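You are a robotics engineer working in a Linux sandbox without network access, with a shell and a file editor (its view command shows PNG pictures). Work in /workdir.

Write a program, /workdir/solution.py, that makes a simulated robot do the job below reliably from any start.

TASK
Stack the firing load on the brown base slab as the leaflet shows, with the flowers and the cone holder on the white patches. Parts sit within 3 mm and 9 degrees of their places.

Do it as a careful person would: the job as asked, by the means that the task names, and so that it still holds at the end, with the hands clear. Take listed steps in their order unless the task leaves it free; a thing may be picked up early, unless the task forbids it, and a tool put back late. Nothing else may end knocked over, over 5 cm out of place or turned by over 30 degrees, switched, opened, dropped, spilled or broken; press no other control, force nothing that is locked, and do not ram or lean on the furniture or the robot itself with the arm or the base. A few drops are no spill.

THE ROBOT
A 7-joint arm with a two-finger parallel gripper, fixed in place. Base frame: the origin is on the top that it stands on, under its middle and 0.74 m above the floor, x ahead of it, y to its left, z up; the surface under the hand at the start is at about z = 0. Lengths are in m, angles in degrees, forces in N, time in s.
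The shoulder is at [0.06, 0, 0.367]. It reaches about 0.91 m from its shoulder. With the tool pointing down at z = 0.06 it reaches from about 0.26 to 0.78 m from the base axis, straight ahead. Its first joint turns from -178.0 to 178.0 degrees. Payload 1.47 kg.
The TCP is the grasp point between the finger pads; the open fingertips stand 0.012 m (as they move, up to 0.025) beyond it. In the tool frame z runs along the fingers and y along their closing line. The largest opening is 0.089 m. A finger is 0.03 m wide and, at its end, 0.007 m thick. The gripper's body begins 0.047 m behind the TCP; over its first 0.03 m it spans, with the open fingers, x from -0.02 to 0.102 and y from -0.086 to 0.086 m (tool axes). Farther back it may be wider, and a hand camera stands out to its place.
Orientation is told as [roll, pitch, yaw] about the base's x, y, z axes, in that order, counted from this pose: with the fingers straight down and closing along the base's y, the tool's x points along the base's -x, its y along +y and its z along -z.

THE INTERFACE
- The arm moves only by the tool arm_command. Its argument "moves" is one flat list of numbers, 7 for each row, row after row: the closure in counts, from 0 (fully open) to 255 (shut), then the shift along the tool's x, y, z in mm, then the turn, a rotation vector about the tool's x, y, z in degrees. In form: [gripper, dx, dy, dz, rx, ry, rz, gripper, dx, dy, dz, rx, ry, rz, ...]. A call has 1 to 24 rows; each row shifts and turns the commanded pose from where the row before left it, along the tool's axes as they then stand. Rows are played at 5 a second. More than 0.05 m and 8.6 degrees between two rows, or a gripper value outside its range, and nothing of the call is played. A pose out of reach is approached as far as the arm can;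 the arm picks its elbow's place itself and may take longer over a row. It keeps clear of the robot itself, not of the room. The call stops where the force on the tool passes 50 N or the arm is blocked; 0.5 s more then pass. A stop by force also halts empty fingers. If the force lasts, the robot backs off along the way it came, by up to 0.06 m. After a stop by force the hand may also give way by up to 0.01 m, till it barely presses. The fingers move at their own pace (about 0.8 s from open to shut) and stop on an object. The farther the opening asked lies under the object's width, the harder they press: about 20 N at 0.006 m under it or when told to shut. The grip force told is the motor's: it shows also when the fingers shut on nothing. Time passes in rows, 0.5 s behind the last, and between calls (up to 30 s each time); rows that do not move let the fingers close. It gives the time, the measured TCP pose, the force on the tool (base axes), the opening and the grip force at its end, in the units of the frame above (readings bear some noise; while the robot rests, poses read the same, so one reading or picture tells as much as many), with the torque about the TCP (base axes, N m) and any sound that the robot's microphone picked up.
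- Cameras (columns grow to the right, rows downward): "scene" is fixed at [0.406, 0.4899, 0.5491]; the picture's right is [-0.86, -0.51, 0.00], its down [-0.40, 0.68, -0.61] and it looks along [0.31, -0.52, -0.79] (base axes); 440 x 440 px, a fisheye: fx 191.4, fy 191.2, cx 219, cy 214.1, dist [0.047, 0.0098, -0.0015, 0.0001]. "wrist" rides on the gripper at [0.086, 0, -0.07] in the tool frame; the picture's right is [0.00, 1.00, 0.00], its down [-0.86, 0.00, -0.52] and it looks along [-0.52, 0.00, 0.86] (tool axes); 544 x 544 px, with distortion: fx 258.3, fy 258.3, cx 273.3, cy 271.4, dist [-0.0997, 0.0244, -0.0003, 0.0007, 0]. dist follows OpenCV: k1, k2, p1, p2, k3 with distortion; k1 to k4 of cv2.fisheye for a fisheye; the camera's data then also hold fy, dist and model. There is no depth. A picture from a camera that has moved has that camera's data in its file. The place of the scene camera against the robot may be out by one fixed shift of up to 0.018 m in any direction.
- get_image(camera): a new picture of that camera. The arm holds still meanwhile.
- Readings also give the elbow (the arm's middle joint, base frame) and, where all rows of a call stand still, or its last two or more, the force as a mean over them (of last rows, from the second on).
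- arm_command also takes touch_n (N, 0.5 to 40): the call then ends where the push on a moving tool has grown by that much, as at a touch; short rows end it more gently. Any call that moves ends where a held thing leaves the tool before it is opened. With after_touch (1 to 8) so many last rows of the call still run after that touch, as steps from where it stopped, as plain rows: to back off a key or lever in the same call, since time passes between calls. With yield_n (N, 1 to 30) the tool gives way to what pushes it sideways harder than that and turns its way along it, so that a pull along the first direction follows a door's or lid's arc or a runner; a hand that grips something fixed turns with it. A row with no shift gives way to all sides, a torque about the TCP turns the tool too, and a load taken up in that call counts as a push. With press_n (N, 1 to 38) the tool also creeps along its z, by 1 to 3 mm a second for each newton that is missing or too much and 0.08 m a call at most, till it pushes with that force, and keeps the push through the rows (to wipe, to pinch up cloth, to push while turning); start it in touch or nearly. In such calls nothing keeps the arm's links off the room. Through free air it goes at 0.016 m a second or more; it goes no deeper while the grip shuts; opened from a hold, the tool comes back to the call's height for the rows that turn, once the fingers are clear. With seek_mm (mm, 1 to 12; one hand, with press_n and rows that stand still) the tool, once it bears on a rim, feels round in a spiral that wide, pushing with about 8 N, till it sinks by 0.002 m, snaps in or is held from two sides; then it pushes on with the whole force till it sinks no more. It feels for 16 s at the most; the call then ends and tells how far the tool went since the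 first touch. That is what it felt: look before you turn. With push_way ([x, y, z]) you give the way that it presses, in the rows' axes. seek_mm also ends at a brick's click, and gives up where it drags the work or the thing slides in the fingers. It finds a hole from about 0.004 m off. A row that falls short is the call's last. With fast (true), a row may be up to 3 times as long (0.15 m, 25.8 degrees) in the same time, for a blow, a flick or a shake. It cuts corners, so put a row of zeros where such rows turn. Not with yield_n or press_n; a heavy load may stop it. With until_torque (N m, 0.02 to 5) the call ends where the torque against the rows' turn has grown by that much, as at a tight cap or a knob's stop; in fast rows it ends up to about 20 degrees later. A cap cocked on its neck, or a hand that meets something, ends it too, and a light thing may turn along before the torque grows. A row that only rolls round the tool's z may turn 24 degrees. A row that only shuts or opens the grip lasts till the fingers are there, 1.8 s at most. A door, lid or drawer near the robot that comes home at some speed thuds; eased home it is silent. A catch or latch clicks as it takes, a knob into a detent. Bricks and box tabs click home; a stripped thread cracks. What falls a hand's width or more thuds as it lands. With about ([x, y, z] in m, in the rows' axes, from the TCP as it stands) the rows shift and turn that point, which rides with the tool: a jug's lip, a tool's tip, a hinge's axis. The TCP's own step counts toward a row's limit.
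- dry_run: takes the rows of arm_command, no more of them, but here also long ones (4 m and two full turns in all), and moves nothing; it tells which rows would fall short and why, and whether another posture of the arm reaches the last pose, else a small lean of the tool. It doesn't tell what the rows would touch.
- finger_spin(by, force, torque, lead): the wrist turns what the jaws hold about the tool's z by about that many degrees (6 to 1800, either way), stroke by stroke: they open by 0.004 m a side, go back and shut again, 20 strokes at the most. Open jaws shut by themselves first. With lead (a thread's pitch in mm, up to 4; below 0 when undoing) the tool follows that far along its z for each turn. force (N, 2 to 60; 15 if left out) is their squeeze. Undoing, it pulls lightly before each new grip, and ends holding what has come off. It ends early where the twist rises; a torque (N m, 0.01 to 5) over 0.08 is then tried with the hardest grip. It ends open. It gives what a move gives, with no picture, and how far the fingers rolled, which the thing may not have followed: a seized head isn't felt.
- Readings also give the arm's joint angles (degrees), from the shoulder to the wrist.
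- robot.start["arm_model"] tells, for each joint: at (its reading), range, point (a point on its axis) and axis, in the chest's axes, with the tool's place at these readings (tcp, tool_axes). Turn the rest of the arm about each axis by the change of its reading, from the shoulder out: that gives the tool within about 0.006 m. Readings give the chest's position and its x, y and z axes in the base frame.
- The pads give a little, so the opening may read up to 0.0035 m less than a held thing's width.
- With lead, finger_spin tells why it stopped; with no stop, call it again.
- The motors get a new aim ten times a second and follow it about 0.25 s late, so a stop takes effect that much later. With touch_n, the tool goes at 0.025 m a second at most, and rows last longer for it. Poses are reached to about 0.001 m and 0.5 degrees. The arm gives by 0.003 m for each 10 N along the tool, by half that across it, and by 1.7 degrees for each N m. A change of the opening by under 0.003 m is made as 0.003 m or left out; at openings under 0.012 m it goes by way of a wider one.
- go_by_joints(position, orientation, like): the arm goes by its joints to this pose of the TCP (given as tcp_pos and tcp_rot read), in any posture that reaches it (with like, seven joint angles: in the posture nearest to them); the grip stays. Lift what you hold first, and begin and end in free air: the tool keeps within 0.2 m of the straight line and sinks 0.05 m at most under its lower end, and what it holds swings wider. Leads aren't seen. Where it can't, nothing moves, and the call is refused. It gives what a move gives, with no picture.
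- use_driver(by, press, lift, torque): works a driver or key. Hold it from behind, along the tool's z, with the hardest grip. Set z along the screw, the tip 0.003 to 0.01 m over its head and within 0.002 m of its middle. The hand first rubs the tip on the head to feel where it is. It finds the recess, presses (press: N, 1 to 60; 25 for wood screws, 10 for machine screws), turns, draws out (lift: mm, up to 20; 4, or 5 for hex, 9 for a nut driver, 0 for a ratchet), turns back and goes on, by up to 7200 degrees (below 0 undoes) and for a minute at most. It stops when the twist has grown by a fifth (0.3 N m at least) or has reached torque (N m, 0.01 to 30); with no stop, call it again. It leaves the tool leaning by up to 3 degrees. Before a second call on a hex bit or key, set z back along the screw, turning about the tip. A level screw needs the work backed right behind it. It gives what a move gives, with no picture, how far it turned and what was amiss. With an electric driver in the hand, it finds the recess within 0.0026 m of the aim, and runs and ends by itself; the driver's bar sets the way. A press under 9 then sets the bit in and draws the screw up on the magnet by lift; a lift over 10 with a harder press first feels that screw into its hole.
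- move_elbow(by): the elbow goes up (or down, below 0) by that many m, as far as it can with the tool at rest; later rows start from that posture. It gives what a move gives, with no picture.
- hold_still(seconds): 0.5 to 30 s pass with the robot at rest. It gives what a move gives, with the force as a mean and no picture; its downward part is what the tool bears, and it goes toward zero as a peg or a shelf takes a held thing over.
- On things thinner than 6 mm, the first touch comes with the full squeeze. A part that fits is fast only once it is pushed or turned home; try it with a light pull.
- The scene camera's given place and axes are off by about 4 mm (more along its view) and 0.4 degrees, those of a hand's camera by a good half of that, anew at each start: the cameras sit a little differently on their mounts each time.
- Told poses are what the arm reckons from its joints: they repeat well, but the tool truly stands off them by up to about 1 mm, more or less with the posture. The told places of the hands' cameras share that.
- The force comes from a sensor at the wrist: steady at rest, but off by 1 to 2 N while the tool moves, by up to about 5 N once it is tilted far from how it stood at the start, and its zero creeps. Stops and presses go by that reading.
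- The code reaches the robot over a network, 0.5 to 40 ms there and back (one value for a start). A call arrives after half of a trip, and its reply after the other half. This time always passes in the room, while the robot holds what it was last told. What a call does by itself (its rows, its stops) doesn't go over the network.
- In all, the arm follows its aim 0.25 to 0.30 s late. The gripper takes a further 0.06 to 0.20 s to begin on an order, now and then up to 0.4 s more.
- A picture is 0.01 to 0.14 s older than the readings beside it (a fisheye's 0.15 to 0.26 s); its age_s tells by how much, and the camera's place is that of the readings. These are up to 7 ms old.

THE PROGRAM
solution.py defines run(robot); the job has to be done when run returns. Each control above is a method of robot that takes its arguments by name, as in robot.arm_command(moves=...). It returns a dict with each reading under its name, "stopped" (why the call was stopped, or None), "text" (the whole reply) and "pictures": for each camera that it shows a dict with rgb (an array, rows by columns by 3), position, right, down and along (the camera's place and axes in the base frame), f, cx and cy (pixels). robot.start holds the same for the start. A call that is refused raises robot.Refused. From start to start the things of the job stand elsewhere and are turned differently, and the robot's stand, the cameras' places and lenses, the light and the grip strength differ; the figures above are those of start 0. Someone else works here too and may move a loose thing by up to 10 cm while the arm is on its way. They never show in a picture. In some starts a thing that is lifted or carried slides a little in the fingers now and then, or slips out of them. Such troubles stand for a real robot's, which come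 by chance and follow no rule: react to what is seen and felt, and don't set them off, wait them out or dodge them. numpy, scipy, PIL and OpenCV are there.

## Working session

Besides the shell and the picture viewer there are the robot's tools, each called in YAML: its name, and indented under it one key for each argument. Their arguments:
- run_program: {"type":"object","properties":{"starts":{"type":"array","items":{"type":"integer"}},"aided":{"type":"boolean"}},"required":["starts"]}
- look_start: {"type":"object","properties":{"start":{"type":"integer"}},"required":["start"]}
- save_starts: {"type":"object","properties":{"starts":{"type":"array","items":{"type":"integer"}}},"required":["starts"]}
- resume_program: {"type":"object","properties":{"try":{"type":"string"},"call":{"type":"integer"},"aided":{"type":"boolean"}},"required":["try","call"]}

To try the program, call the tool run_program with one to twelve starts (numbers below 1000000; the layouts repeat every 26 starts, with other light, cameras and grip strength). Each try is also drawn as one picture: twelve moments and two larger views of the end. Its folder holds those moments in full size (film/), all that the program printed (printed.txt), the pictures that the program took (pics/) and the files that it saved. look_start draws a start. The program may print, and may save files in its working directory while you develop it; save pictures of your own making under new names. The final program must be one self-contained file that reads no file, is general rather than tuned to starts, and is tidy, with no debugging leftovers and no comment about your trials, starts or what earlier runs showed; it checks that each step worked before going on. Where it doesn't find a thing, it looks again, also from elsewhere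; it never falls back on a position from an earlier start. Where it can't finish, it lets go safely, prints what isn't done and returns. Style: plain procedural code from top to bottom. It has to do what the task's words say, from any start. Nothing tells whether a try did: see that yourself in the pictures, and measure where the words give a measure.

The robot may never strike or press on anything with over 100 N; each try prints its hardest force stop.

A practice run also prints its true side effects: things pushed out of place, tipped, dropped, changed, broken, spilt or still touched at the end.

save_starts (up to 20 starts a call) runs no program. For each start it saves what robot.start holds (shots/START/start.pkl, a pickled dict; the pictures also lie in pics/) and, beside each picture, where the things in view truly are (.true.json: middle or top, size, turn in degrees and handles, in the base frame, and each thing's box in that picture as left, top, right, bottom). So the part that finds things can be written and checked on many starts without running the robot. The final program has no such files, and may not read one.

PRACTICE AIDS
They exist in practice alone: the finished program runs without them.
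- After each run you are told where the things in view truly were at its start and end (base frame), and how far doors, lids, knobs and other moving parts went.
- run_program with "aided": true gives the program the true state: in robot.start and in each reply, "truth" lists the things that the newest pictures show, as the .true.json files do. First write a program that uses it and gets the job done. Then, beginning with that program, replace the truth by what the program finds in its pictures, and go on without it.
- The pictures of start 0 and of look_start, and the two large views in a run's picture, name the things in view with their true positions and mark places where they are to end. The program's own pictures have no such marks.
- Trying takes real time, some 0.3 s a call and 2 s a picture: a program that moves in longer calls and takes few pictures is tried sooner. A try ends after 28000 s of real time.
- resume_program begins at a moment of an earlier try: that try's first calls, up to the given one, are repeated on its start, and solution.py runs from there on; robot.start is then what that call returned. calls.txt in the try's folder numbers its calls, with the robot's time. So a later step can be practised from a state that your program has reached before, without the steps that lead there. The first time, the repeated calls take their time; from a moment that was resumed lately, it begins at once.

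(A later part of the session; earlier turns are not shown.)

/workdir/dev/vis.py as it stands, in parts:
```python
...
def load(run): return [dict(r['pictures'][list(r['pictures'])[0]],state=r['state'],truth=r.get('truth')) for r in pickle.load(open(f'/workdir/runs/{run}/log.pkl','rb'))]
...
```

```bash
cd /workdir && cat dev/data.py; python - <<'E'
import glob,json,os,numpy as np
fs=sorted(glob.glob('runs/044_start2007/pics/*wrist.json'),key=lambda f:int(os.path.basename(f).split('_')[0]))
for f in fs:
    n=int(os.path.basename(f).split('_')[0])
    if not 380<n<860: continue
    j=json.load(open(f)); p=np.array(j['position']); a=np.array(j['along']); d=np.array(j['down'])
    z=0.857*a-0.515*d; x=-0.515*a-0.857*d; tcp=p*1000-86*x+70*z
    print(n, np.round(tcp).astype(int).tolist(), end=' | ')
E
```

```text
import sys,glob;sys.path.insert(0,'/workdir/dev')
from vis import *
RUNS={int(d.split('start')[1]):d.split('/')[-1] for d in sorted(glob.glob('/workdir/runs/01[01]_start*'))}
RUNS=dict(sorted(RUNS.items()))
def get(s):
    P=load(RUNS[s]); T={}
    for p in P:
        for t in p['truth']:
            k=t['name']
            if not any(np.linalg.norm(np.array(o['centre'])-t['centre'])<0.005 for o in T.get(k,[])): T.setdefault(k,[]).append(t)
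    return P,T
def matframe(T):
    if 'kiln ware board' in T: M=T['kiln ware board'][0]; return np.array(M['centre'])*[1,1,0],M['yaw']
    b=T['kiln shelf board']; return (np.array(b[0]['centre'])+b[1]['centre'])/2*[1,1,0]+0.25*ax(b[0]['yaw'])[0],b[0]['yaw']
def truepose(t):
    import main as m
    c=np.array(t['centre'])*1000; return m.frame((c[0],c[1],t.get('foot_top_z',[0.012])[0]*1000),m.turn('z',t['yaw']))
def overlay(view,things,col=(0,255,0)):
    import main as m
    im=np.ascontiguousarray(view['rgb'].astype(np.uint8)[...,::-1])
    for k,T in things:
        for x,y in m.project(view,m.carry(T,m.outline(m.showing(k if isinstance(k,dict) else dict(kind=k)),T,view)[:,:3])):
            if 0<=x<543 and 0<=y<543: im[int(y+.5),int(x+.5)]=col
    return im
LC=np.array([(0,0,0),(110,110,110),(255,255,255),(0,255,255),(200,150,100),(60,90,120),(0,120,255),(0,0,255),(200,130,255),(0,140,140),(200,0,140),(0,220,0),(255,60,0)],np.uint8)
def views(s):
    import main as m
    P,T=get(s); mo,my=matframe(T); mat=m.frame(mo*1000,m.turn('z',my)); C=pickle.load(open('/workdir/dev/cal.pkl','rb'))[s]
    V=[m.develop(m.make_view(p,C['mount']),mat,C['grey']) for p in P]
    return P,T,mat,V
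np.set_printoptions(precision=2,suppress=True,linewidth=200)
def kindof(n):
    for k in ('slab','holder','rose','dahlia','peony','leaflet'):
        if k in n: return k
    if 'shelf' in n: return 'board'
    if 'ware' in n: return 'mat'
    return n.split()[0]+' '+n.split()[-1]
def zoom(view,things,at,r=70,s=3,labels=False):
    import main as m
    c=m.project(view,np.array(at,float)); M=np.array([[s,0,s*(r-c[0])],[0,s,s*(r-c[1])]])
    src=LC[view['labels']] if labels else (255*(np.clip(view['rgb'],0,255)/255)**0.7).astype(np.uint8)[...,::-1]
    im=cv2.warpAffine(src,M,(2*r*s,2*r*s),flags=cv2.INTER_NEAREST if labels else cv2.INTER_CUBIC)
    for k,T in things:
        for p in m.project(view,m.carry(T,m.outline(m.showing(k if isinstance(k,dict) else dict(kind=k)),T,view)[:,:3])): cv2.circle(im,tuple(int(round(x)) for x in M@[*p,1]),1,(0,255,0),-1)
        a=m.match_outline(m.showing(k if isinstance(k,dict) else dict(kind=k)),T,view,1.5)
        if a:
            for p in a['edges']: cv2.circle(im,tuple(int(round(x)) for x in M@[*p,1]),1,(0,0,255),-1)
    return im

def truth_things(s):
    import main as m,json
    L=[]
    if s in RUNS: L=[t for v in get(s)[1].values() for t in v]
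    else:
        for c in ('scene','wrist'):
            for t in json.load(open(f'/workdir/shots/{s}/pics/000_{c}.true.json'))['things']:
                if not any(o['name']==t['name'] and o['centre']==t['centre'] for o in L): L.append(t)
    T={}
    for t in L: T.setdefault(t['name'],[]).append(t)
    mo,my=matframe(T); mat=m.frame(mo*1000,m.turn('z',my)); out=[dict(kind='robot',pose=np.eye(4)),dict(kind='mat',pose=mat)]; leaf=mat@m.frame((0,190,0))
    for t in L:
        k=kindof(t['name']); c=np.array(t['centre'])*1000
        if k=='leaflet': leaf=m.frame(c*(1,1,0),m.turn('z',t['yaw']))@m.frame((0,-96,0))
        elif k=='mat' or k not in m.SHAPES: pass
        elif 'yaw' not in t: print('odd',t)
        elif t.get('tilt',0)>30:
            l=m.carry(np.linalg.inv(mat),[c])[0]; a=my+(0 if abs(l[0])>415 else 90*np.sign(l[1]))
            out.append(dict(kind=k,pose=m.frame((c[0],c[1],12*(c[2]>20)))@m.resting(k,m.turn('z',a+90)@m.turn('x',t['tilt']))))
        else: out.append(dict(kind=k,pose=truepose(t)))
    return out+[dict(kind='leaflet',pose=leaf)],mat
387 [424, -41, 116] | 396 [701, -220, 294] | 399 [614, -28, 293] | 402 [433, -42, 293] | 406 [441, 181, 293] | 409 [276, 325, 301] | 412 [270, 246, 279] | 416 [538, 21, 279] | 419 [538, -6, 278] | 423 [412, -34, 151] | 428 [417, -31, 152] | 433 [410, -23, 151] | 440 [410, -32, 115] | 449 [488, 31, 177] | 455 [487, 29, 204] | 458 [537, 21, 278] | 462 [538, -6, 278] | 466 [488, 34, 201] | 475 [489, 34, 165] | 481 [489, 32, 185] | 485 [538, 22, 278] | 489 [537, -5, 278] | 494 [274, 241, 127] | 503 [503, -26, 198] | 509 [503, -27, 209] | 516 [306, 207, 127] | 524 [623, -12, 198] | 530 [622, -11, 209] | 534 [537, 22, 278] | 537 [537, -6, 279] | 541 [242, 70, 125] | 547 [226, 106, 130] | 552 [199, 134, 125] | 558 [207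, 93, 96] | 567 [350, 261, 78] | 576 [355, 255, 145] | 579 [357, 264, 145] | 583 [348, 262, 146] | 589 [362, 254, 108] | 598 [631, 117, 91] | 608 [632, 99, 127] | 617 [524, 91, 198] | 623 [523, 92, 209] | 627 [537, 21, 279] | 630 [538, -5, 278] | 635 [503, -25, 224] | 639 [696, -218, 294] | 642 [643, -34, 293] | 645 [445, -42, 293] | 649 [470, 175, 293] | 652 [306, 282, 294] | 655 [223, 253, 279] | 658 [538, 22, 278] | 661 [538, -5, 278] | 664 [538, 22, 279] | 667 [538, -5, 279] | 672 [430, -44, 141] | 677 [417, -72, 146] | 682 [411, -66, 145] | 686 [538, 22, 279] | 689 [538, -5, 278] | 693 [707, -223, 293] | 696 [670, -24, 293] | 699 [472, -34, 294] | 702 [498, 185, 293] | 705 [316, 288, 293] | 708 [325, 85, 279] | 712 [538, 22, 279] | 715 [538, -5, 279] | 718 [537, 22, 278] | 721 [538, -6, 278] | 725 [430, -44, 141] | 730 [417, -72, 145] | 735 [411, -66, 145] | 739 [537, 22, 279] | 742 [538, -5, 278] | 746 [711, -140, 300] | 750 [680, -18, 293] | 753 [482, -28, 293] | 756 [520, 204, 293] | 759 [339, 306, 293] | 762 [320, 78, 279] | 765 [537, 22, 278] | 768 [538, -5, 279] | 771 [537, 22, 279] | 774 [538, -5, 279] | 779 [430, -43, 141] | 784 [418, -72, 146] | 789 [411, -65, 145] | 793 [537, 22, 278] | 796 [538, -5, 278] | 800 [713, -139, 300] | 803 [675, -21, 293] | 806 [477, -31, 293] | 809 [526, 212, 293] | 812 [350, 331, 293] | 815 [329, 94, 279] | 819 [537, 22, 279] | 822 [538, -5, 279] | 825 [537, 22, 278] | 828 [538, -5, 279] | 832 [430, -44, 141] | 837 [417, -72, 145] | 842 [412, -66, 146] | 846 [538, 22, 279] | 849 [538, -5, 279] | 853 [706, -169, 300] | 856 [673, 92, 293] | 859 [475, 82, 293] | 
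```

```bash
cd /workdir && python - <<'E'
import cv2,numpy as np
ims=[]
for n in (494,503,509,530,534,537,623,627,630):
    im=cv2.imread(f'runs/044_start2007/pics/{n}_wrist.png')[:450]
    im=(255*(im/255)**0.8).astype(np.uint8)
    cv2.putText(im,str(n),(5,25),0,0.8,(0,255,0),2); ims.append(im)
cv2.imwrite('/tmp/o.png',np.vstack([np.hstack(ims[i:i+3]) for i in (0,3,6)]))
E
```

```text
(no output)
```

View /tmp/o.png

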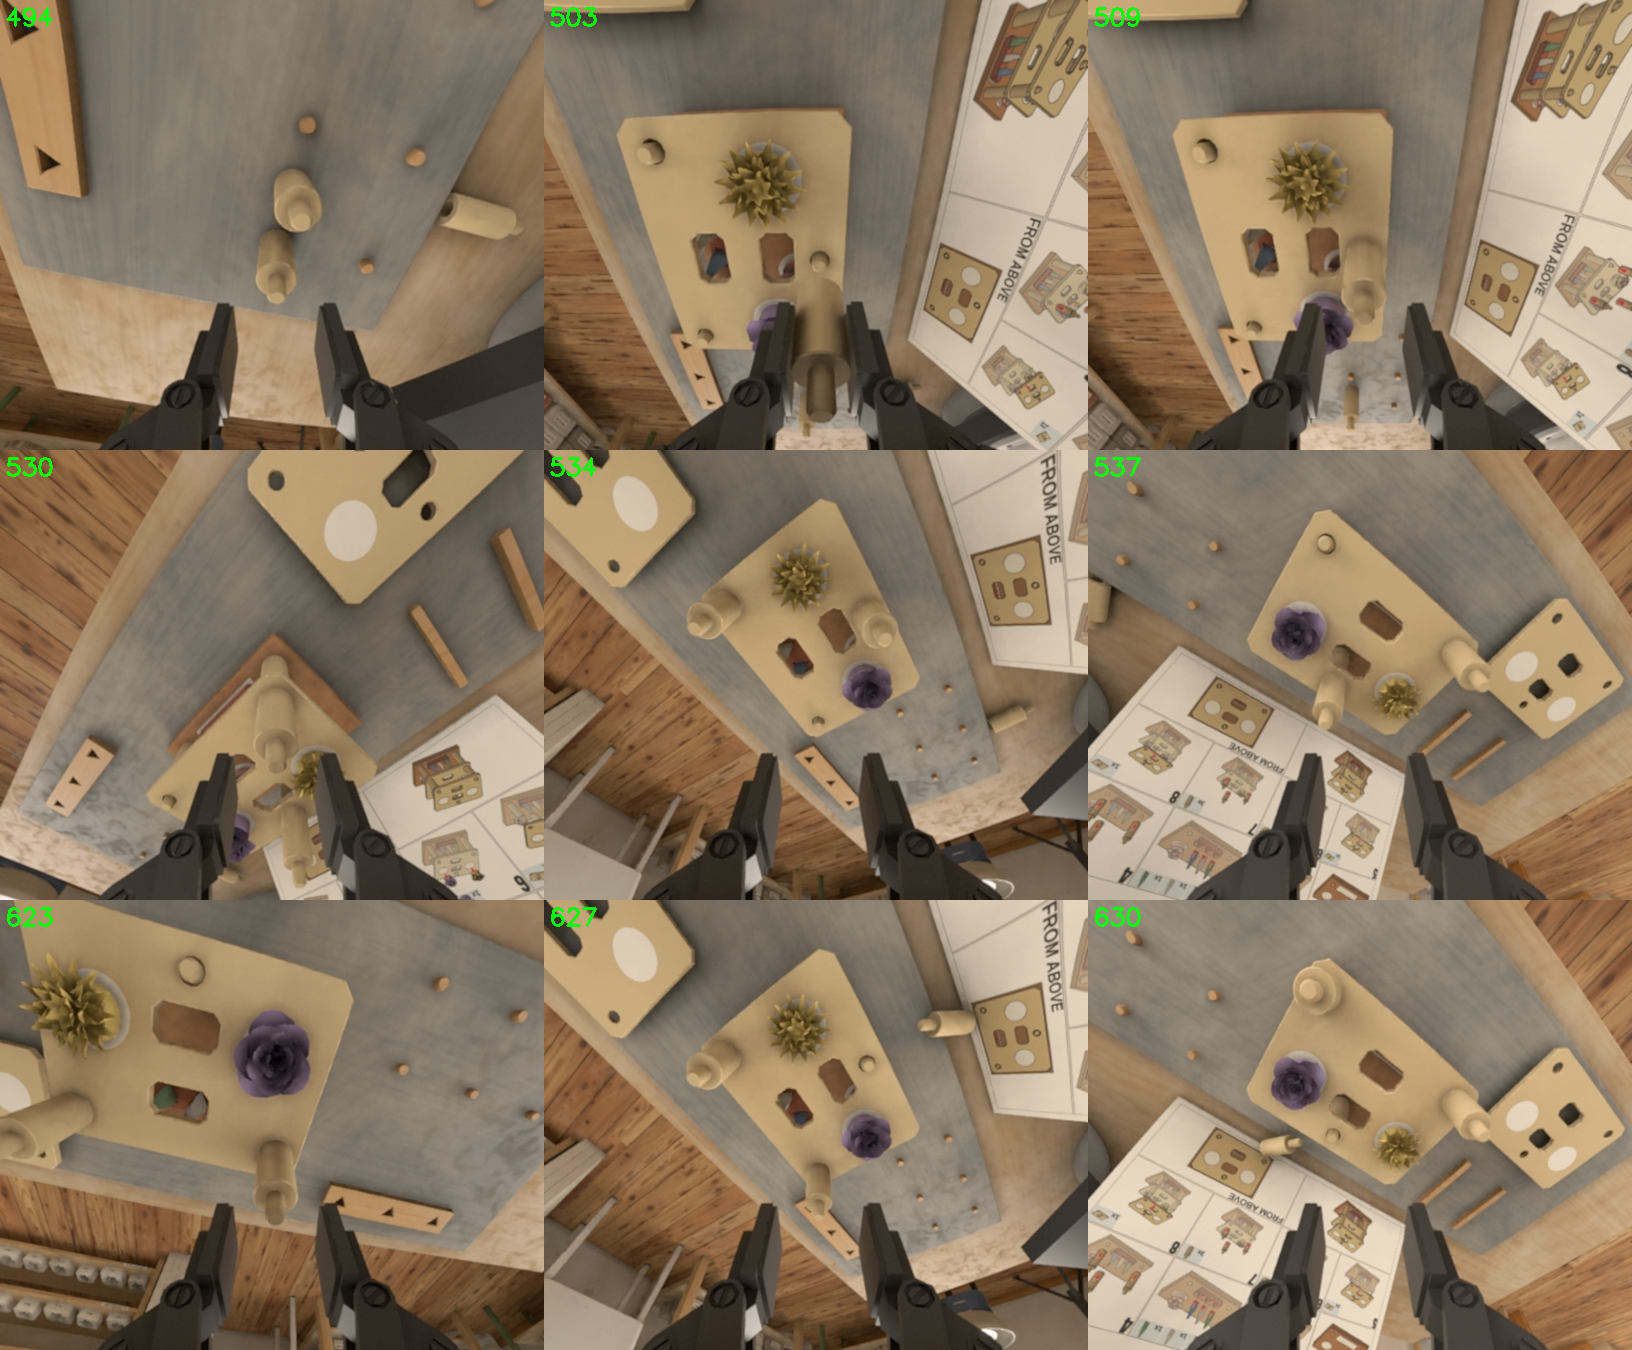

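```bash
cd /workdir && python - <<'E'
import cv2,numpy as np
ims=[]
for n in (541,547,552,558,567,576,579,583,589,598,608,617):
    im=cv2.imread(f'runs/044_start2007/pics/{n}_wrist.png')[:450]
    im=(255*(im/255)**0.8).astype(np.uint8)
    cv2.putText(im,str(n),(5,25),0,0.8,(0,255,0),2); ims.append(cv2.resize(im,None,fx=0.75,fy=0.75,interpolation=cv2.INTER_AREA))
cv2.imwrite('/tmp/o.png',np.vstack([np.hstack(ims[i:i+4]) for i in (0,4,8)]))
E
sed -n 575,622p runs/044_start2007/calls.txt | tr '\n' ';'
```

```text
575 886.6 s hold_still;576 886.7 s get_image;577 887.8 s arm_command;578 889.6 s go_by_joints;579 890.6 s hold_still;580 890.7 s get_image;581 894.7 s go_by_joints;582 895.8 s hold_still;583 895.8 s get_image;584 898.1 s arm_command;585 901.3 s go_by_joints;586 902.0 s arm_command;587 903.1 s hold_still;588 903.1 s get_image;589 904.5 s arm_command;590 908.0 s go_by_joints;591 909.1 s hold_still;592 909.1 s get_image;593 911.5 s go_by_joints;594 912.5 s hold_still;595 912.5 s get_image;596 915.2 s go_by_joints;597 916.2 s hold_still;598 916.3 s get_image;599 918.7 s go_by_joints;600 919.7 s hold_still;601 919.7 s get_image;602 921.2 s go_by_joints;603 922.3 s hold_still;604 922.3 s get_image;605 925.1 s go_by_joints;606 926.2 s hold_still;607 926.2 s get_image;608 949.2 s go_by_joints;609 950.2 s hold_still;610 950.3 s get_image;611 954.3 s go_by_joints;612 955.4 s hold_still;613 955.4 s get_image;614 959.6 s go_by_joints;615 960.6 s hold_still;616 960.7 s get_image;617 964.7 s go_by_joints;618 965.8 s hold_still;619 965.8 s get_image;620 970.8 s go_by_joints;621 971.5 s arm_command;622 972.6 s hold_still;
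```

View /tmp/o.png

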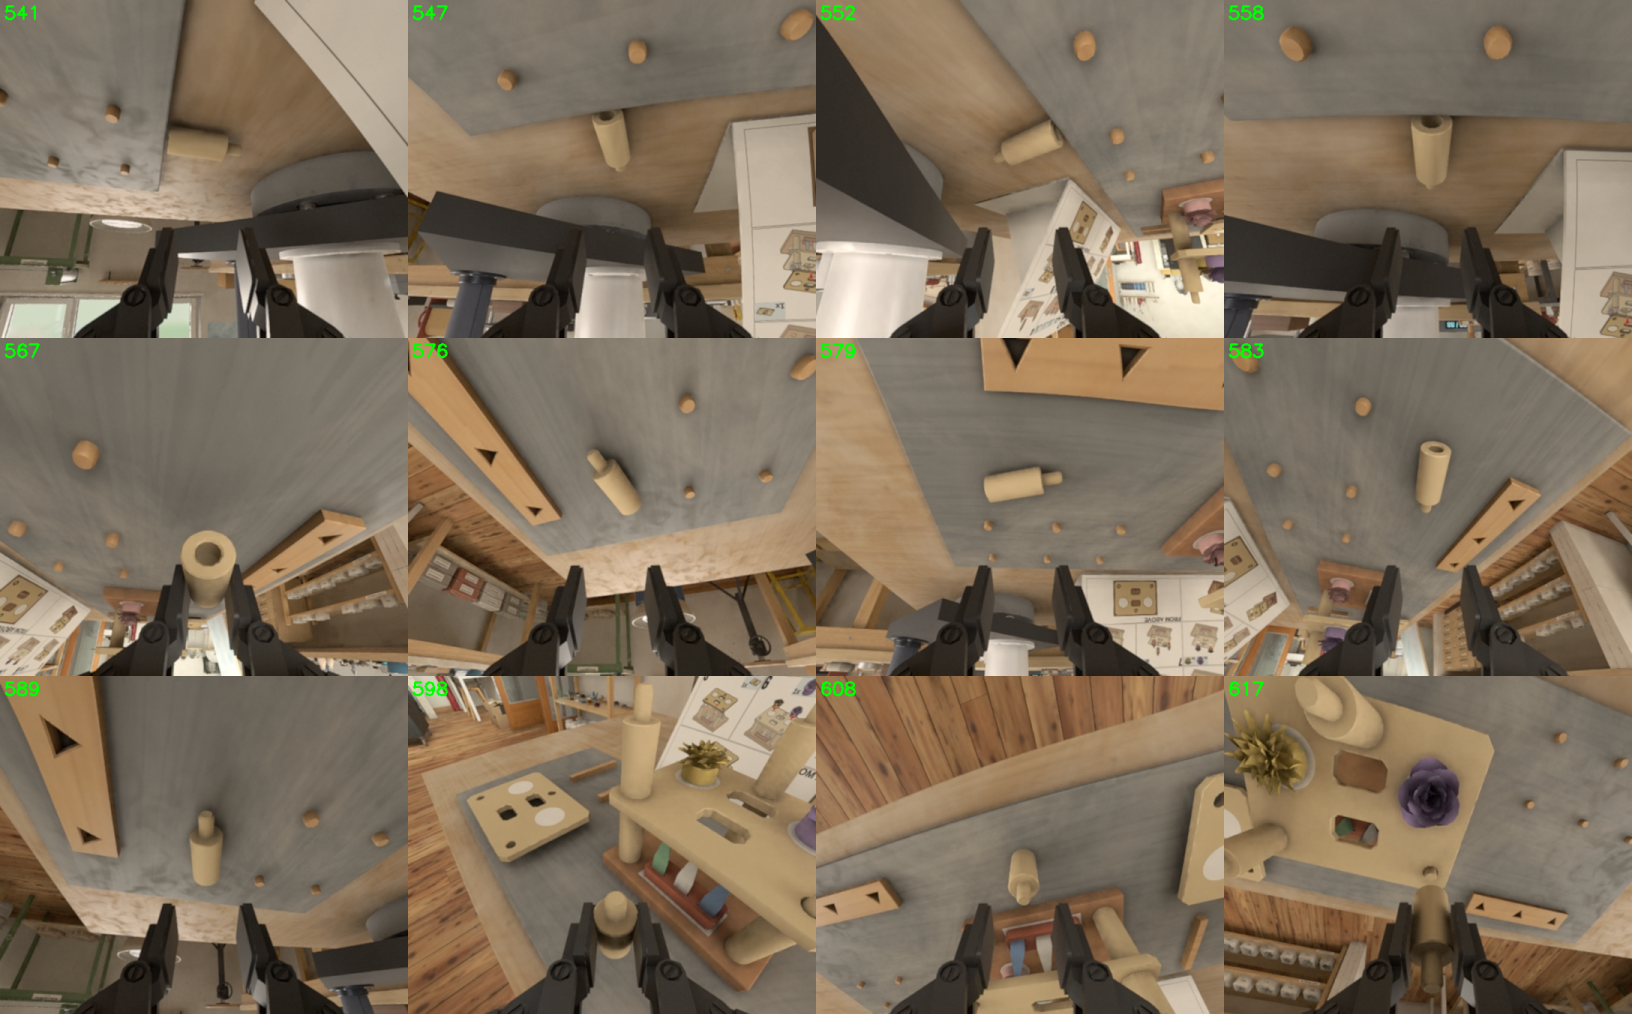

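```bash
cd /workdir && python - <<'E'
import glob,os
fs=sorted(glob.glob('runs/044_start2007/pics/*wrist.json'),key=lambda f:int(os.path.basename(f).split('_')[0]))[1:]
L=[l.split() for l in open('runs/044_start2007/calls.txt')]
calls=[l for l in L if 'get_image' in l]
for f,c in zip(fs,calls):
    n=int(os.path.basename(f).split('_')[0])
    if 600<n<640: print(n,c)
E
sed -n 555,580p runs/044_start2007/calls.txt | tr '\n' ';'
```

```text
608 ['562', '866.8', 's', 'get_image']
617 ['570', '878.8', 's', 'get_image']
623 ['576', '886.7', 's', 'get_image']
627 ['580', '890.7', 's', 'get_image']
630 ['583', '895.8', 's', 'get_image']
635 ['588', '903.1', 's', 'get_image']
639 ['592', '909.1', 's', 'get_image']
555 855.9 s arm_command;556 857.5 s arm_command;557 859.6 s arm_command;558 860.9 s arm_command;559 864.6 s go_by_joints;560 865.7 s arm_command;561 866.7 s hold_still;562 866.8 s get_image;563 867.6 s arm_command;564 870.6 s arm_command;565 871.8 s arm_command;566 872.9 s arm_command;567 874.1 s arm_command;568 877.8 s go_by_joints;569 878.8 s hold_still;570 878.8 s get_image;571 879.7 s arm_command;572 883.3 s arm_command;573 884.3 s arm_command;574 885.6 s arm_command;575 886.6 s hold_still;576 886.7 s get_image;577 887.8 s arm_command;578 889.6 s go_by_joints;579 890.6 s hold_still;580 890.7 s get_image;
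```

```bash
cd /workdir && cat > solution.py <<'E'
import numpy as np
def show(r,tag):
    p=r.get_image(camera='wrist')
    print(tag,p.get('tcp_pos'),[(t['centre'],t.get('tilt')) for t in p['truth'] if 'short' in t['name']])
def run(robot):
    g=255
    show(robot,'start')
    for i in range(8):
        o=robot.arm_command(moves=[g,0,0,2.5,0,0,0]*2,touch_n=4)
        print(o['tcp_pos'],o['ft_force'],o['stopped'])
        show(robot,i)
        if o['stopped']: break
    g=round(255*(1-38/89))
    o=robot.arm_command(moves=[g,0,0,0,0,0,0]); show(robot,'open')
    for i in range(4):
        o=robot.arm_command(moves=[g,0,0,-12.5,0,0,0]); print(o['tcp_pos'],o['ft_force'],o['stopped']); show(robot,'up')
E
```

```text
(no output)
```

resume_program:
  try: "044_start2007"
  call: 571
  aided: true

```text
start 2007: the program ran to its end; ended at 892 s after 27 calls; force stops 0; side effects: none; picture: runs/045_start2007/film.png
truly, at the start (base frame, m): kiln base slab middle [0.54, 0.008, 0.026], turned 134.0 degrees; tall kiln prop middle [0.352, 0.157, 0.056], turned 3.0 degrees; tall kiln prop middle [0.183, 0.206, 0.056], turned 120.0 degrees; tall kiln prop middle [0.221, 0.187, 0.056], turned 134.0 degrees; kiln shelf board middle [0.787, -0.101, 0.029], turned 134.0 degrees; short kiln prop middle [0.206, 0.091, 0.012], turned 135.0 degrees; short kiln prop middle [0.306, 0.206, 0.047], turned 65.0 degrees; short kiln prop middle [0.275, 0.239, 0.047], turned 134.0 degrees; kiln shelf board middle [0.668, -0.215, 0.029], turned 134.0 degrees; unfired rose middle [0.392, 0.234, 0.03], turned 134.0 degrees; unfired dahlia middle [0.357, 0.374, 0.028], turned 159.0 degrees; unfired peony middle [0.428, -0.038, 0.03], turned -32.0 degrees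; cone holder middle [0.667, 0.057, 0.02], turned 168.0 degrees; green firing cone middle [0.413, 0.331, 0.041], turned 134.0 degrees; white firing cone middle [0.51, 0.23, 0.041], turned 134.0 degrees; blue firing cone middle [0.462, 0.28, 0.041], turned 134.0 degrees
truly, at the end (base frame, m): kiln base slab middle [0.54, 0.008, 0.026], turned 134.0 degrees; tall kiln prop middle [0.504, -0.027, 0.074], turned -1.0 degrees; kiln shelf board middle [0.787, -0.101, 0.029], turned 134.0 degrees; short kiln prop middle [0.524, 0.093, 0.144], turned 80.0 degrees; short kiln prop middle [0.623, -0.011, 0.144], turned 108.0 degrees; short kiln prop middle [0.504, -0.026, 0.144], turned 120.0 degrees; kiln shelf board middle [0.54, 0.008, 0.105], turned 134.0 degrees; unfired rose middle [0.48, 0.03, 0.048], turned -169.0 degrees; unfired dahlia middle [0.565, -0.044, 0.125], turned 126.0 degrees; unfired peony middle [0.491, 0.034, 0.127], turned 4.0 degrees; cone holder middle [0.57, 0.037, 0.038], turned 134.0 degrees; green firing cone middle [0.59, 0.016, 0.063], turned 135.0 degrees; white firing cone middle [0.57, 0.037, 0.063], turned 134.0 degrees; kiln ware board middle [0.554, 0.022, 0.012], turned 134.0 degrees; firing load leaflet middle [0.362, -0.199, 0.133], turned 134.0 degrees
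start None [([0.524, 0.094, 0.183], 0), ([0.623, -0.011, 0.144], 0), ([0.504, -0.026, 0.144], 0)]
[0.5231, 0.092, 0.1928] [0.0, -0.8, -0.7] None
0 None [([0.524, 0.094, 0.178], 0), ([0.623, -0.011, 0.144], 0), ([0.504, -0.026, 0.144], 0)]
[0.5233, 0.0918, 0.1884] [0.8, -0.9, -0.7] None
1 None [([0.524, 0.094, 0.173], 0), ([0.623, -0.011, 0.144], 0), ([0.504, -0.026, 0.144], 0)]
[0.5227, 0.0919, 0.1825] [-0.4, -1.1, -0.9] None
2 None [([0.523, 0.093, 0.168], 0), ([0.623, -0.011, 0.144], 0), ([0.504, -0.026, 0.144], 0)]
[0.5232, 0.0921, 0.1785] [0.0, -1.2, -0.4] None
3 None [([0.524, 0.094, 0.163], 0), ([0.623, -0.011, 0.144], 0), ([0.504, -0.026, 0.144], 0)]
[0.5232, 0.0918, 0.173] [0.1, -0.8, -0.8] None
4 None [([0.524, 0.093, 0.158], 0), ([0.623, -0.011, 0.144], 0), ([0.504, -0.026, 0.144], 0)]
[0.5237, 0.0918, 0.1683] [0.3, -0.9, -0.6] None
5 None [([0.524, 0.094, 0.153], 0), ([0.623, -0.011, 0.144], 0), ([0.504, -0.026, 0.144], 0)]
[0.5237, 0.0914, 0.1633] [-0.1, -1.7, -1.0] None
6 None [([0.524, 0.093, 0.148], 0), ([0.623, -0.011, 0.144], 0), ([0.504, -0.026, 0.144], 0)]
[0.5234, 0.0913, 0.1592] [0.2, -1.4, 1.8] None
7 None [([0.524, 0.093, 0.144], 0), ([0.623, -0.011, 0.144], 0), ([0.504, -0.026, 0.144], 0)]
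open None [([0.524, 0.093, 0.144], 0), ([0.623, -0.011, 0.144], 0), ([0.504, -0.026, 0.144], 0)]
[0.5229, 0.091, 0.1702] [0.4, -0.6, -0.4] None
up None [([0.524, 0.093, 0.144], 0), ([0.623, -0.011, 0.144], 0), ([0.504, -0.026, 0.144], 0)]
[0.5229, 0.0914, 0.1823] [0.2, -0.9, -0.5] None
up None [([0.524, 0.093, 0.144], 0), ([0.623, -0.011, 0.144], 0), ([0.504, -0.026, 0.144], 0)]
[0.5236, 0.0914, 0.1957] [0.3, -0.6, -0.4] None
up None [([0.524, 0.093, 0.144], 0), ([0.623, -0.011, 0.144], 0), ([0.504, -0.026, 0.144], 0)]
[0.5233, 0.0913, 0.2085] [0.3, -0.6, -0.4] None
up None [([0.524, 0.093, 0.144], 0), ([0.623, -0.011, 0.144], 0), ([0.504, -0.026, 0.144], 0)]
```

```bash
cd /workdir && cat > solution.py <<'E'
import numpy as np
def show(r,tag):
    p=r.get_image(camera='wrist')
    print(tag,[(t['centre'],t.get('tilt')) for t in p['truth'] if 'short' in t['name']])
def run(robot):
    g=255
    o=robot.arm_command(moves=[g,0,0,2.9,0,0,0]*23,touch_n=4)
    print(o['clock'],o['tcp_pos'],o['ft_force'],o['stopped'])
    show(robot,'down')
    g=round(255*(1-38/89))
    o=robot.arm_command(moves=[g,0,0,0,0,0,0]); show(robot,'open')
    o=robot.arm_command(moves=[g,0,0,-12.5,0,0,0]*4); print(o['tcp_pos'],o['ft_force'],o['stopped'],o['text'][-200:]); show(robot,'up')
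    robot.hold_still(seconds=1); show(robot,'still')
E
```

```text
(no output)
```

resume_program:
  try: "044_start2007"
  call: 571
  aided: true

```text
start 2007: the program ran to its end; ended at 887 s after 8 calls; force stops 0; side effects: none; picture: runs/046_start2007/film.png
truly, at the start (base frame, m): kiln base slab middle [0.54, 0.008, 0.026], turned 134.0 degrees; tall kiln prop middle [0.352, 0.157, 0.056], turned 3.0 degrees; tall kiln prop middle [0.183, 0.206, 0.056], turned 120.0 degrees; tall kiln prop middle [0.221, 0.187, 0.056], turned 134.0 degrees; kiln shelf board middle [0.787, -0.101, 0.029], turned 134.0 degrees; short kiln prop middle [0.206, 0.091, 0.012], turned 135.0 degrees; short kiln prop middle [0.306, 0.206, 0.047], turned 65.0 degrees; short kiln prop middle [0.275, 0.239, 0.047], turned 134.0 degrees; kiln shelf board middle [0.668, -0.215, 0.029], turned 134.0 degrees; unfired rose middle [0.392, 0.234, 0.03], turned 134.0 degrees; unfired dahlia middle [0.357, 0.374, 0.028], turned 159.0 degrees; unfired peony middle [0.428, -0.038, 0.03], turned -32.0 degrees; cone holder middle [0.667, 0.057, 0.02], turned 168.0 degrees; green firing cone middle [0.413, 0.331, 0.041], turned 134.0 degrees; white firing cone middle [0.51, 0.23, 0.041], turned 134.0 degrees; blue firing cone middle [0.462, 0.28, 0.041], turned 134.0 degrees
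truly, at the end (base frame, m): kiln base slab middle [0.54, 0.008, 0.026], turned 134.0 degrees; tall kiln prop middle [0.504, -0.027, 0.074], turned -1.0 degrees; kiln shelf board middle [0.787, -0.101, 0.029], turned 134.0 degrees; short kiln prop middle [0.524, 0.093, 0.144], turned 80.0 degrees; short kiln prop middle [0.623, -0.011, 0.144], turned 108.0 degrees; short kiln prop middle [0.504, -0.026, 0.144], turned 120.0 degrees; kiln shelf board middle [0.54, 0.008, 0.105], turned 134.0 degrees; unfired rose middle [0.48, 0.03, 0.048], turned -169.0 degrees; unfired dahlia middle [0.565, -0.044, 0.125], turned 126.0 degrees; unfired peony middle [0.491, 0.034, 0.127], turned 4.0 degrees; cone holder middle [0.57, 0.037, 0.038], turned 134.0 degrees; green firing cone middle [0.59, 0.016, 0.063], turned 135.0 degrees; white firing cone middle [0.57, 0.037, 0.063], turned 134.0 degrees; kiln ware board middle [0.554, 0.022, 0.012], turned 134.0 degrees; firing load leaflet middle [0.362, -0.199, 0.133], turned 134.0 degrees
883.4 [0.5234, 0.0913, 0.1589] [0.2, -1.1, 0.6] stopped in row 16: the force on the tool changed by as much as was asked; the commanded pose now lies on the row's line, as far along as the tool got
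down [([0.524, 0.093, 0.144], 0), ([0.623, -0.011, 0.144], 0), ([0.504, -0.026, 0.144], 0)]
open [([0.524, 0.093, 0.144], 0), ([0.623, -0.011, 0.144], 0), ([0.504, -0.026, 0.144], 0)]
[0.5232, 0.0917, 0.209] [0.0, -1.0, -0.1] None  131.6]
elbow: [0.159, 0.022, 0.647]
joints allow a turn about the tool's z of: [40.0, -310.0]
chest position: [0.0001, -0.0001, 0.3672]
chest axes: [[1.0, 0.0, 0.0], [0.0, 1.0, 0.0], [0.0, 0.0, 1.0]]
up [([0.524, 0.093, 0.144], 0), ([0.623, -0.011, 0.144], 0), ([0.504, -0.026, 0.144], 0)]
still [([0.524, 0.093, 0.144], 0), ([0.623, -0.011, 0.144], 0), ([0.504, -0.026, 0.144], 0)]
```

```bash
cd /workdir && cat > solution.py <<'E'
import numpy as np
def show(r,tag):
    p=r.get_image(camera='wrist')
    print(tag,[(t['centre'],t.get('tilt')) for t in p['truth'] if 'short' in t['name']])
def run(robot):
    print(robot.start['clock'],robot.start['tcp_pos'],robot.start['stopped'],robot.start['ft_force'])
    show(robot,'now')
    g=round(255*(1-38/89))
    o=robot.arm_command(moves=[g,0,0,0,0,0,0]); show(robot,'open')
    o=robot.arm_command(moves=[g,0,0,-12.5,0,0,0]*4); print(o['tcp_pos'],o['ft_force'],o['stopped']); show(robot,'up')
    robot.hold_still(seconds=1); show(robot,'still')
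E
```

```text
(no output)
```

resume_program:
  try: "044_start2007"
  call: 574
  aided: true

```text
start 2007: the program ran to its end; ended at 889 s after 7 calls; force stops 0; side effects: none; picture: runs/047_start2007/film.png
truly, at the start (base frame, m): kiln base slab middle [0.54, 0.008, 0.026], turned 134.0 degrees; tall kiln prop middle [0.352, 0.157, 0.056], turned 3.0 degrees; tall kiln prop middle [0.183, 0.206, 0.056], turned 120.0 degrees; tall kiln prop middle [0.221, 0.187, 0.056], turned 134.0 degrees; kiln shelf board middle [0.787, -0.101, 0.029], turned 134.0 degrees; short kiln prop middle [0.206, 0.091, 0.012], turned 135.0 degrees; short kiln prop middle [0.306, 0.206, 0.047], turned 65.0 degrees; short kiln prop middle [0.275, 0.239, 0.047], turned 134.0 degrees; kiln shelf board middle [0.668, -0.215, 0.029], turned 134.0 degrees; unfired rose middle [0.392, 0.234, 0.03], turned 134.0 degrees; unfired dahlia middle [0.357, 0.374, 0.028], turned 159.0 degrees; unfired peony middle [0.428, -0.038, 0.03], turned -32.0 degrees; cone holder middle [0.667, 0.057, 0.02], turned 168.0 degrees; green firing cone middle [0.413, 0.331, 0.041], turned 134.0 degrees; white firing cone middle [0.51, 0.23, 0.041], turned 134.0 degrees; blue firing cone middle [0.462, 0.28, 0.041], turned 134.0 degrees
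truly, at the end (base frame, m): kiln base slab middle [0.54, 0.008, 0.026], turned 134.0 degrees; tall kiln prop middle [0.504, -0.027, 0.074], turned -2.0 degrees; kiln shelf board middle [0.787, -0.101, 0.029], turned 134.0 degrees; short kiln prop middle [0.524, 0.093, 0.144], turned 80.0 degrees; short kiln prop middle [0.624, -0.011, 0.144], turned 108.0 degrees; short kiln prop middle [0.413, -0.071, 0.025], turned -125.0 degrees; kiln shelf board middle [0.54, 0.008, 0.105], turned 134.0 degrees; unfired rose middle [0.48, 0.03, 0.048], turned -169.0 degrees; unfired dahlia middle [0.565, -0.043, 0.125], turned 126.0 degrees; unfired peony middle [0.491, 0.034, 0.127], turned 4.0 degrees; cone holder middle [0.57, 0.037, 0.038], turned 134.0 degrees; green firing cone middle [0.59, 0.016, 0.063], turned 135.0 degrees; white firing cone middle [0.57, 0.037, 0.063], turned 134.0 degrees; kiln ware board middle [0.554, 0.022, 0.012], turned 134.0 degrees; firing load leaflet middle [0.361, -0.2, 0.133], turned 134.0 degrees
885.6 [0.5231, 0.0916, 0.209] None [0.3, -0.8, -0.1]
now [([0.524, 0.093, 0.144], 0), ([0.624, -0.011, 0.144], 0), ([0.413, -0.071, 0.025], 67)]
open [([0.524, 0.093, 0.144], 0), ([0.624, -0.011, 0.144], 0), ([0.413, -0.071, 0.025], 67)]
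[0.5232, 0.0916, 0.2592] [0.0, -0.6, -0.5] None
up [([0.524, 0.093, 0.144], 0), ([0.624, -0.011, 0.144], 0), ([0.413, -0.071, 0.025], 67)]
still [([0.524, 0.093, 0.144], 0), ([0.624, -0.011, 0.144], 0), ([0.413, -0.071, 0.025], 67)]
```

```bash
cd /workdir && cat > dev/t_pics.py <<'E'
import glob,json,os,sys,numpy as np,cv2
d=glob.glob('/workdir/runs/'+sys.argv[1]+'*')[0]
fs=sorted(glob.glob(d+'/pics/*wrist.json'),key=lambda f:int(os.path.basename(f).split('_')[0]))[1:]
calls=[l.split()[0] for l in open(d+'/calls.txt') if 'get_image' in l]
if sys.argv[2]=='list':
    for f,c in zip(fs,calls):
        n=int(os.path.basename(f).split('_')[0])
        if not int(sys.argv[3])<=n<=int(sys.argv[4]): continue
        j=json.load(open(f)); p=np.array(j['position']); a=np.array(j['along']); dn=np.array(j['down'])
        z=0.857*a-0.515*dn; x=-0.515*a-0.857*dn; tcp=p*1000-86*x+70*z
        print(f'{n}(c{c})',*np.round(tcp).astype(int),end=' | ')
else:
    ims=[]
    for n in sys.argv[2:]:
        im=cv2.imread(f'{d}/pics/{int(n):03d}_wrist.png')[:450]; im=(255*(im/255)**0.8).astype(np.uint8)
        cv2.putText(im,str(n),(5,25),0,0.8,(0,255,0),2); ims.append(cv2.resize(im,None,fx=0.7,fy=0.7,interpolation=cv2.INTER_AREA))
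    c=min(4,len(ims)); ims+=[ims[0]*0]*(-len(ims)%c)
    cv2.imwrite('/tmp/o.png',np.vstack([np.hstack(ims[i:i+c]) for i in range(0,len(ims),c)]))
E
python dev/t_pics.py 044_start2004 list 380 700; ls dev; nproc
```

```text
380(c341) 623 -90 279 | 386(c346) 388 144 127 | 395(c355) 596 -115 199 | 401(c361) 595 -116 210 | 408(c367) 348 89 128 | 416(c375) 714 -84 200 | 422(c381) 713 -84 211 | 427(c386) 286 -8 132 | 433(c391) 287 1 131 | 438(c396) 278 39 126 | 442(c400) 735 -258 293 | 445(c403) 713 -17 300 | 448(c406) 484 -113 293 | 451(c409) 507 104 293 | 454(c412) 341 248 300 | 458(c415) 343 -36 279 | 461(c418) 627 -63 279 | 464(c421) 624 -90 279 | 469(c425) 287 -2 131 | 472(c428) 288 0 131 | 477(c433) 277 38 125 | 483(c439) 264 -1 96 | 493(c449) 483 118 77 | 503(c458) 480 113 146 | 506(c461) 485 120 146 | 511(c466) 477 123 145 | 517(c472) 469 120 105 | 529(c482) 535 83 93 | 539(c492) 530 69 127 | 548(c501) 600 5 198 | 554(c507) 600 5 209 | 559(c511) 627 -62 279 | 562(c514) 623 -89 279 | 567(c519) 737 -284 112 | 576(c528) 653 -344 365 | 579(c531) 626 -72 231 | 586(c538) 624 -72 234 | __pycache__
build.sh
cal.pkl
data.py
ed.py
kin.py
lib.py
main.py
main_v043.py
mkresume.sh
mont.py
old
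p1_geometry.py
p2_vision.py
p3_arm.py
p4_look.py
p5_job.py
pics.py
runlog.py
score.py
short.sh
solution_wrapper.py
t_abs.py
t_ba.py
t_bias.py
t_cal.py
t_cmp.py
t_cone.py
t_cone2.py
t_cone3.py
t_cone4.py
t_conf.py
t_err.py
t_err2.py
t_find.py
t_find2.py
t_find3.py
t_flow.py
t_hand.py
t_hand2.py
t_hand3.py
t_hand4.py
t_hand5.py
t_hist.py
t_hold.py
t_jolt.py
t_lay.py
t_leaf.py
t_leaf2.py
t_light.py
t_lying.py
t_peek.py
t_peek2.py
t_pics.py
t_plan.py
t_replay.py
t_shape.py
t_sight.py
t_slips.py
t_stray.py
t_stray2.py
t_stray3.py
t_stray4.py
t_stray5.py
t_surv.py
t_why.py
tr.sh
trace.py
vis.py
wrap.py
2
```

```bash
cd /workdir && cat dev/t_replay.py | head -60; cat dev/t_why.py; cat dev/t_lying.py; python dev/t_pics.py 044_start2004 427 433 438 469 472 477 483 493
```

```text
from runlog import *
# replay logged refits with the present vision code: RUN lo hi [kind]
L=open_run(sys.argv[1]); lo,hi=int(sys.argv[2]),int(sys.argv[3]); want=sys.argv[4:]
S=[t['pose'] for tag,t,ns in L['fits'] if t['kind']=='slab'][0]; Si=np.linalg.inv(S)
def near(t,n):
    c=m.middle(t) if 'cone' not in t['kind'] else m.carry(t['pose'],[(0,2.33,29.1)])[0]
    tr=min(L['truth'][n],key=lambda o:np.linalg.norm(np.array(o['centre'])*1000-c)); return c,np.array(tr['centre'])*1000,tr
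for i,(tag,t,ns) in enumerate(L['fits']):
    if tag!='refit' or not lo<=ns[0]<=hi or (want and not any(w in t['kind'] for w in want)): continue
    th={}
    for tg,o,n2 in L['fits']:
        if n2[0]<=ns[0] and tg=='refit' and o['kind']!=t['kind'] and o['kind'] not in ('tall prop','short prop','board'): th[o['kind']]=o
    r=m.refit(dict(things=list(th.values())),t,[view(L,n) for n in ns]); c,e,tr=near(r,ns[0]); c0=near(t,ns[0])[0]
    print(ns,t['kind'],f"s{t['support']:.2f}>{r['support']:.2f}/{r['in_sight']}",'err',((c0-e)[:2]).round(1),((c-e)[:2]).round(1),f"yaw {m.wrapped(m.heading(r['pose'])-tr['yaw']):.1f}")
import sys,time;sys.path.insert(0,'/workdir/dev')
from data import *
import main as m
np.set_printoptions(precision=0,suppress=True,linewidth=200)
def why(s,kind,n):
    F,mat=truth_things(s); slab=[t for t in F if t['kind']=='slab'][0]; G=[];bases={'slab':slab}
    for st in m.STEPS[:n]:
        g=dict(kind=st[0],pose=bases[st[1]]['pose']@m.frame(st[2])); bases.setdefault(st[0],g); G.append(g)
    t=max([t for t in F if t['kind']==kind],key=lambda t:np.hypot(*(t['pose'][:2,3]-(60,0))))
    others=[x for x in F if not m.is_loose(x) or x['kind']=='board' and x is not t]+G
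    P=m.grasp_poses(t)[0][:5]; print('==',s,n,m.middle(t),m.PITCHES[:10]); P=P[:,:,:10]
    Q=P.reshape(-1,4,4); q,ok=m.postures(Q); arm=m.arm_points(q); hand=m.hand_points(Q,m.fingers_for(t)); H=m.height_map(others)
    a=(arm[...,2]-m.height_at(m.widened(H,14),arm)).min(-1); h=sum(m.is_clear(m.widened(H,k),hand).astype(int) for k in (0,2,4,6,10,14,20))
    for i in range(0,len(Q),10):
        if ok[i:i+10].any(): print(int(m.wrapped(m.heading(Q[i]))),' '.join(f"{q[j,3]:2.0f}/{a[j]:3.0f}/{h[j]}" if ok[j] else '    -   ' for j in range(i,i+10)))
if __name__=='__main__':
    for s in (8,11,14): why(s,'board',8)
    why(8,'board',0)
from runlog import *
import time
L=open_run('020_start23'); ns=[int(a) for a in sys.argv[1:]]
T=[t for n in ns for t in L['truth'][n]]; print({tuple(t['centre']) for t in T if 'short' in t['name'] and t['tilt']})
board=[t for tag,t,k in L['fits'] if t['kind']=='board' and k==[83,84]][0]
known=[board]+[dict(kind=k,pose=truepose([t for t in T if k in t['name']][0])) for k in ('dahlia','peony')]
V=[view(L,n) for n in ns]
for i in range(3):
    t0=time.time(); f=m.find_on_board('short prop',board,V,known)
    if not f: print('none',round(time.time()-t0)); break
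    print(round(f['support'],2),round(f['in_sight']),m.middle(f).round(),round(m.bearing(f['pose'][:3,2])),round(time.time()-t0)); known.append(f)
```

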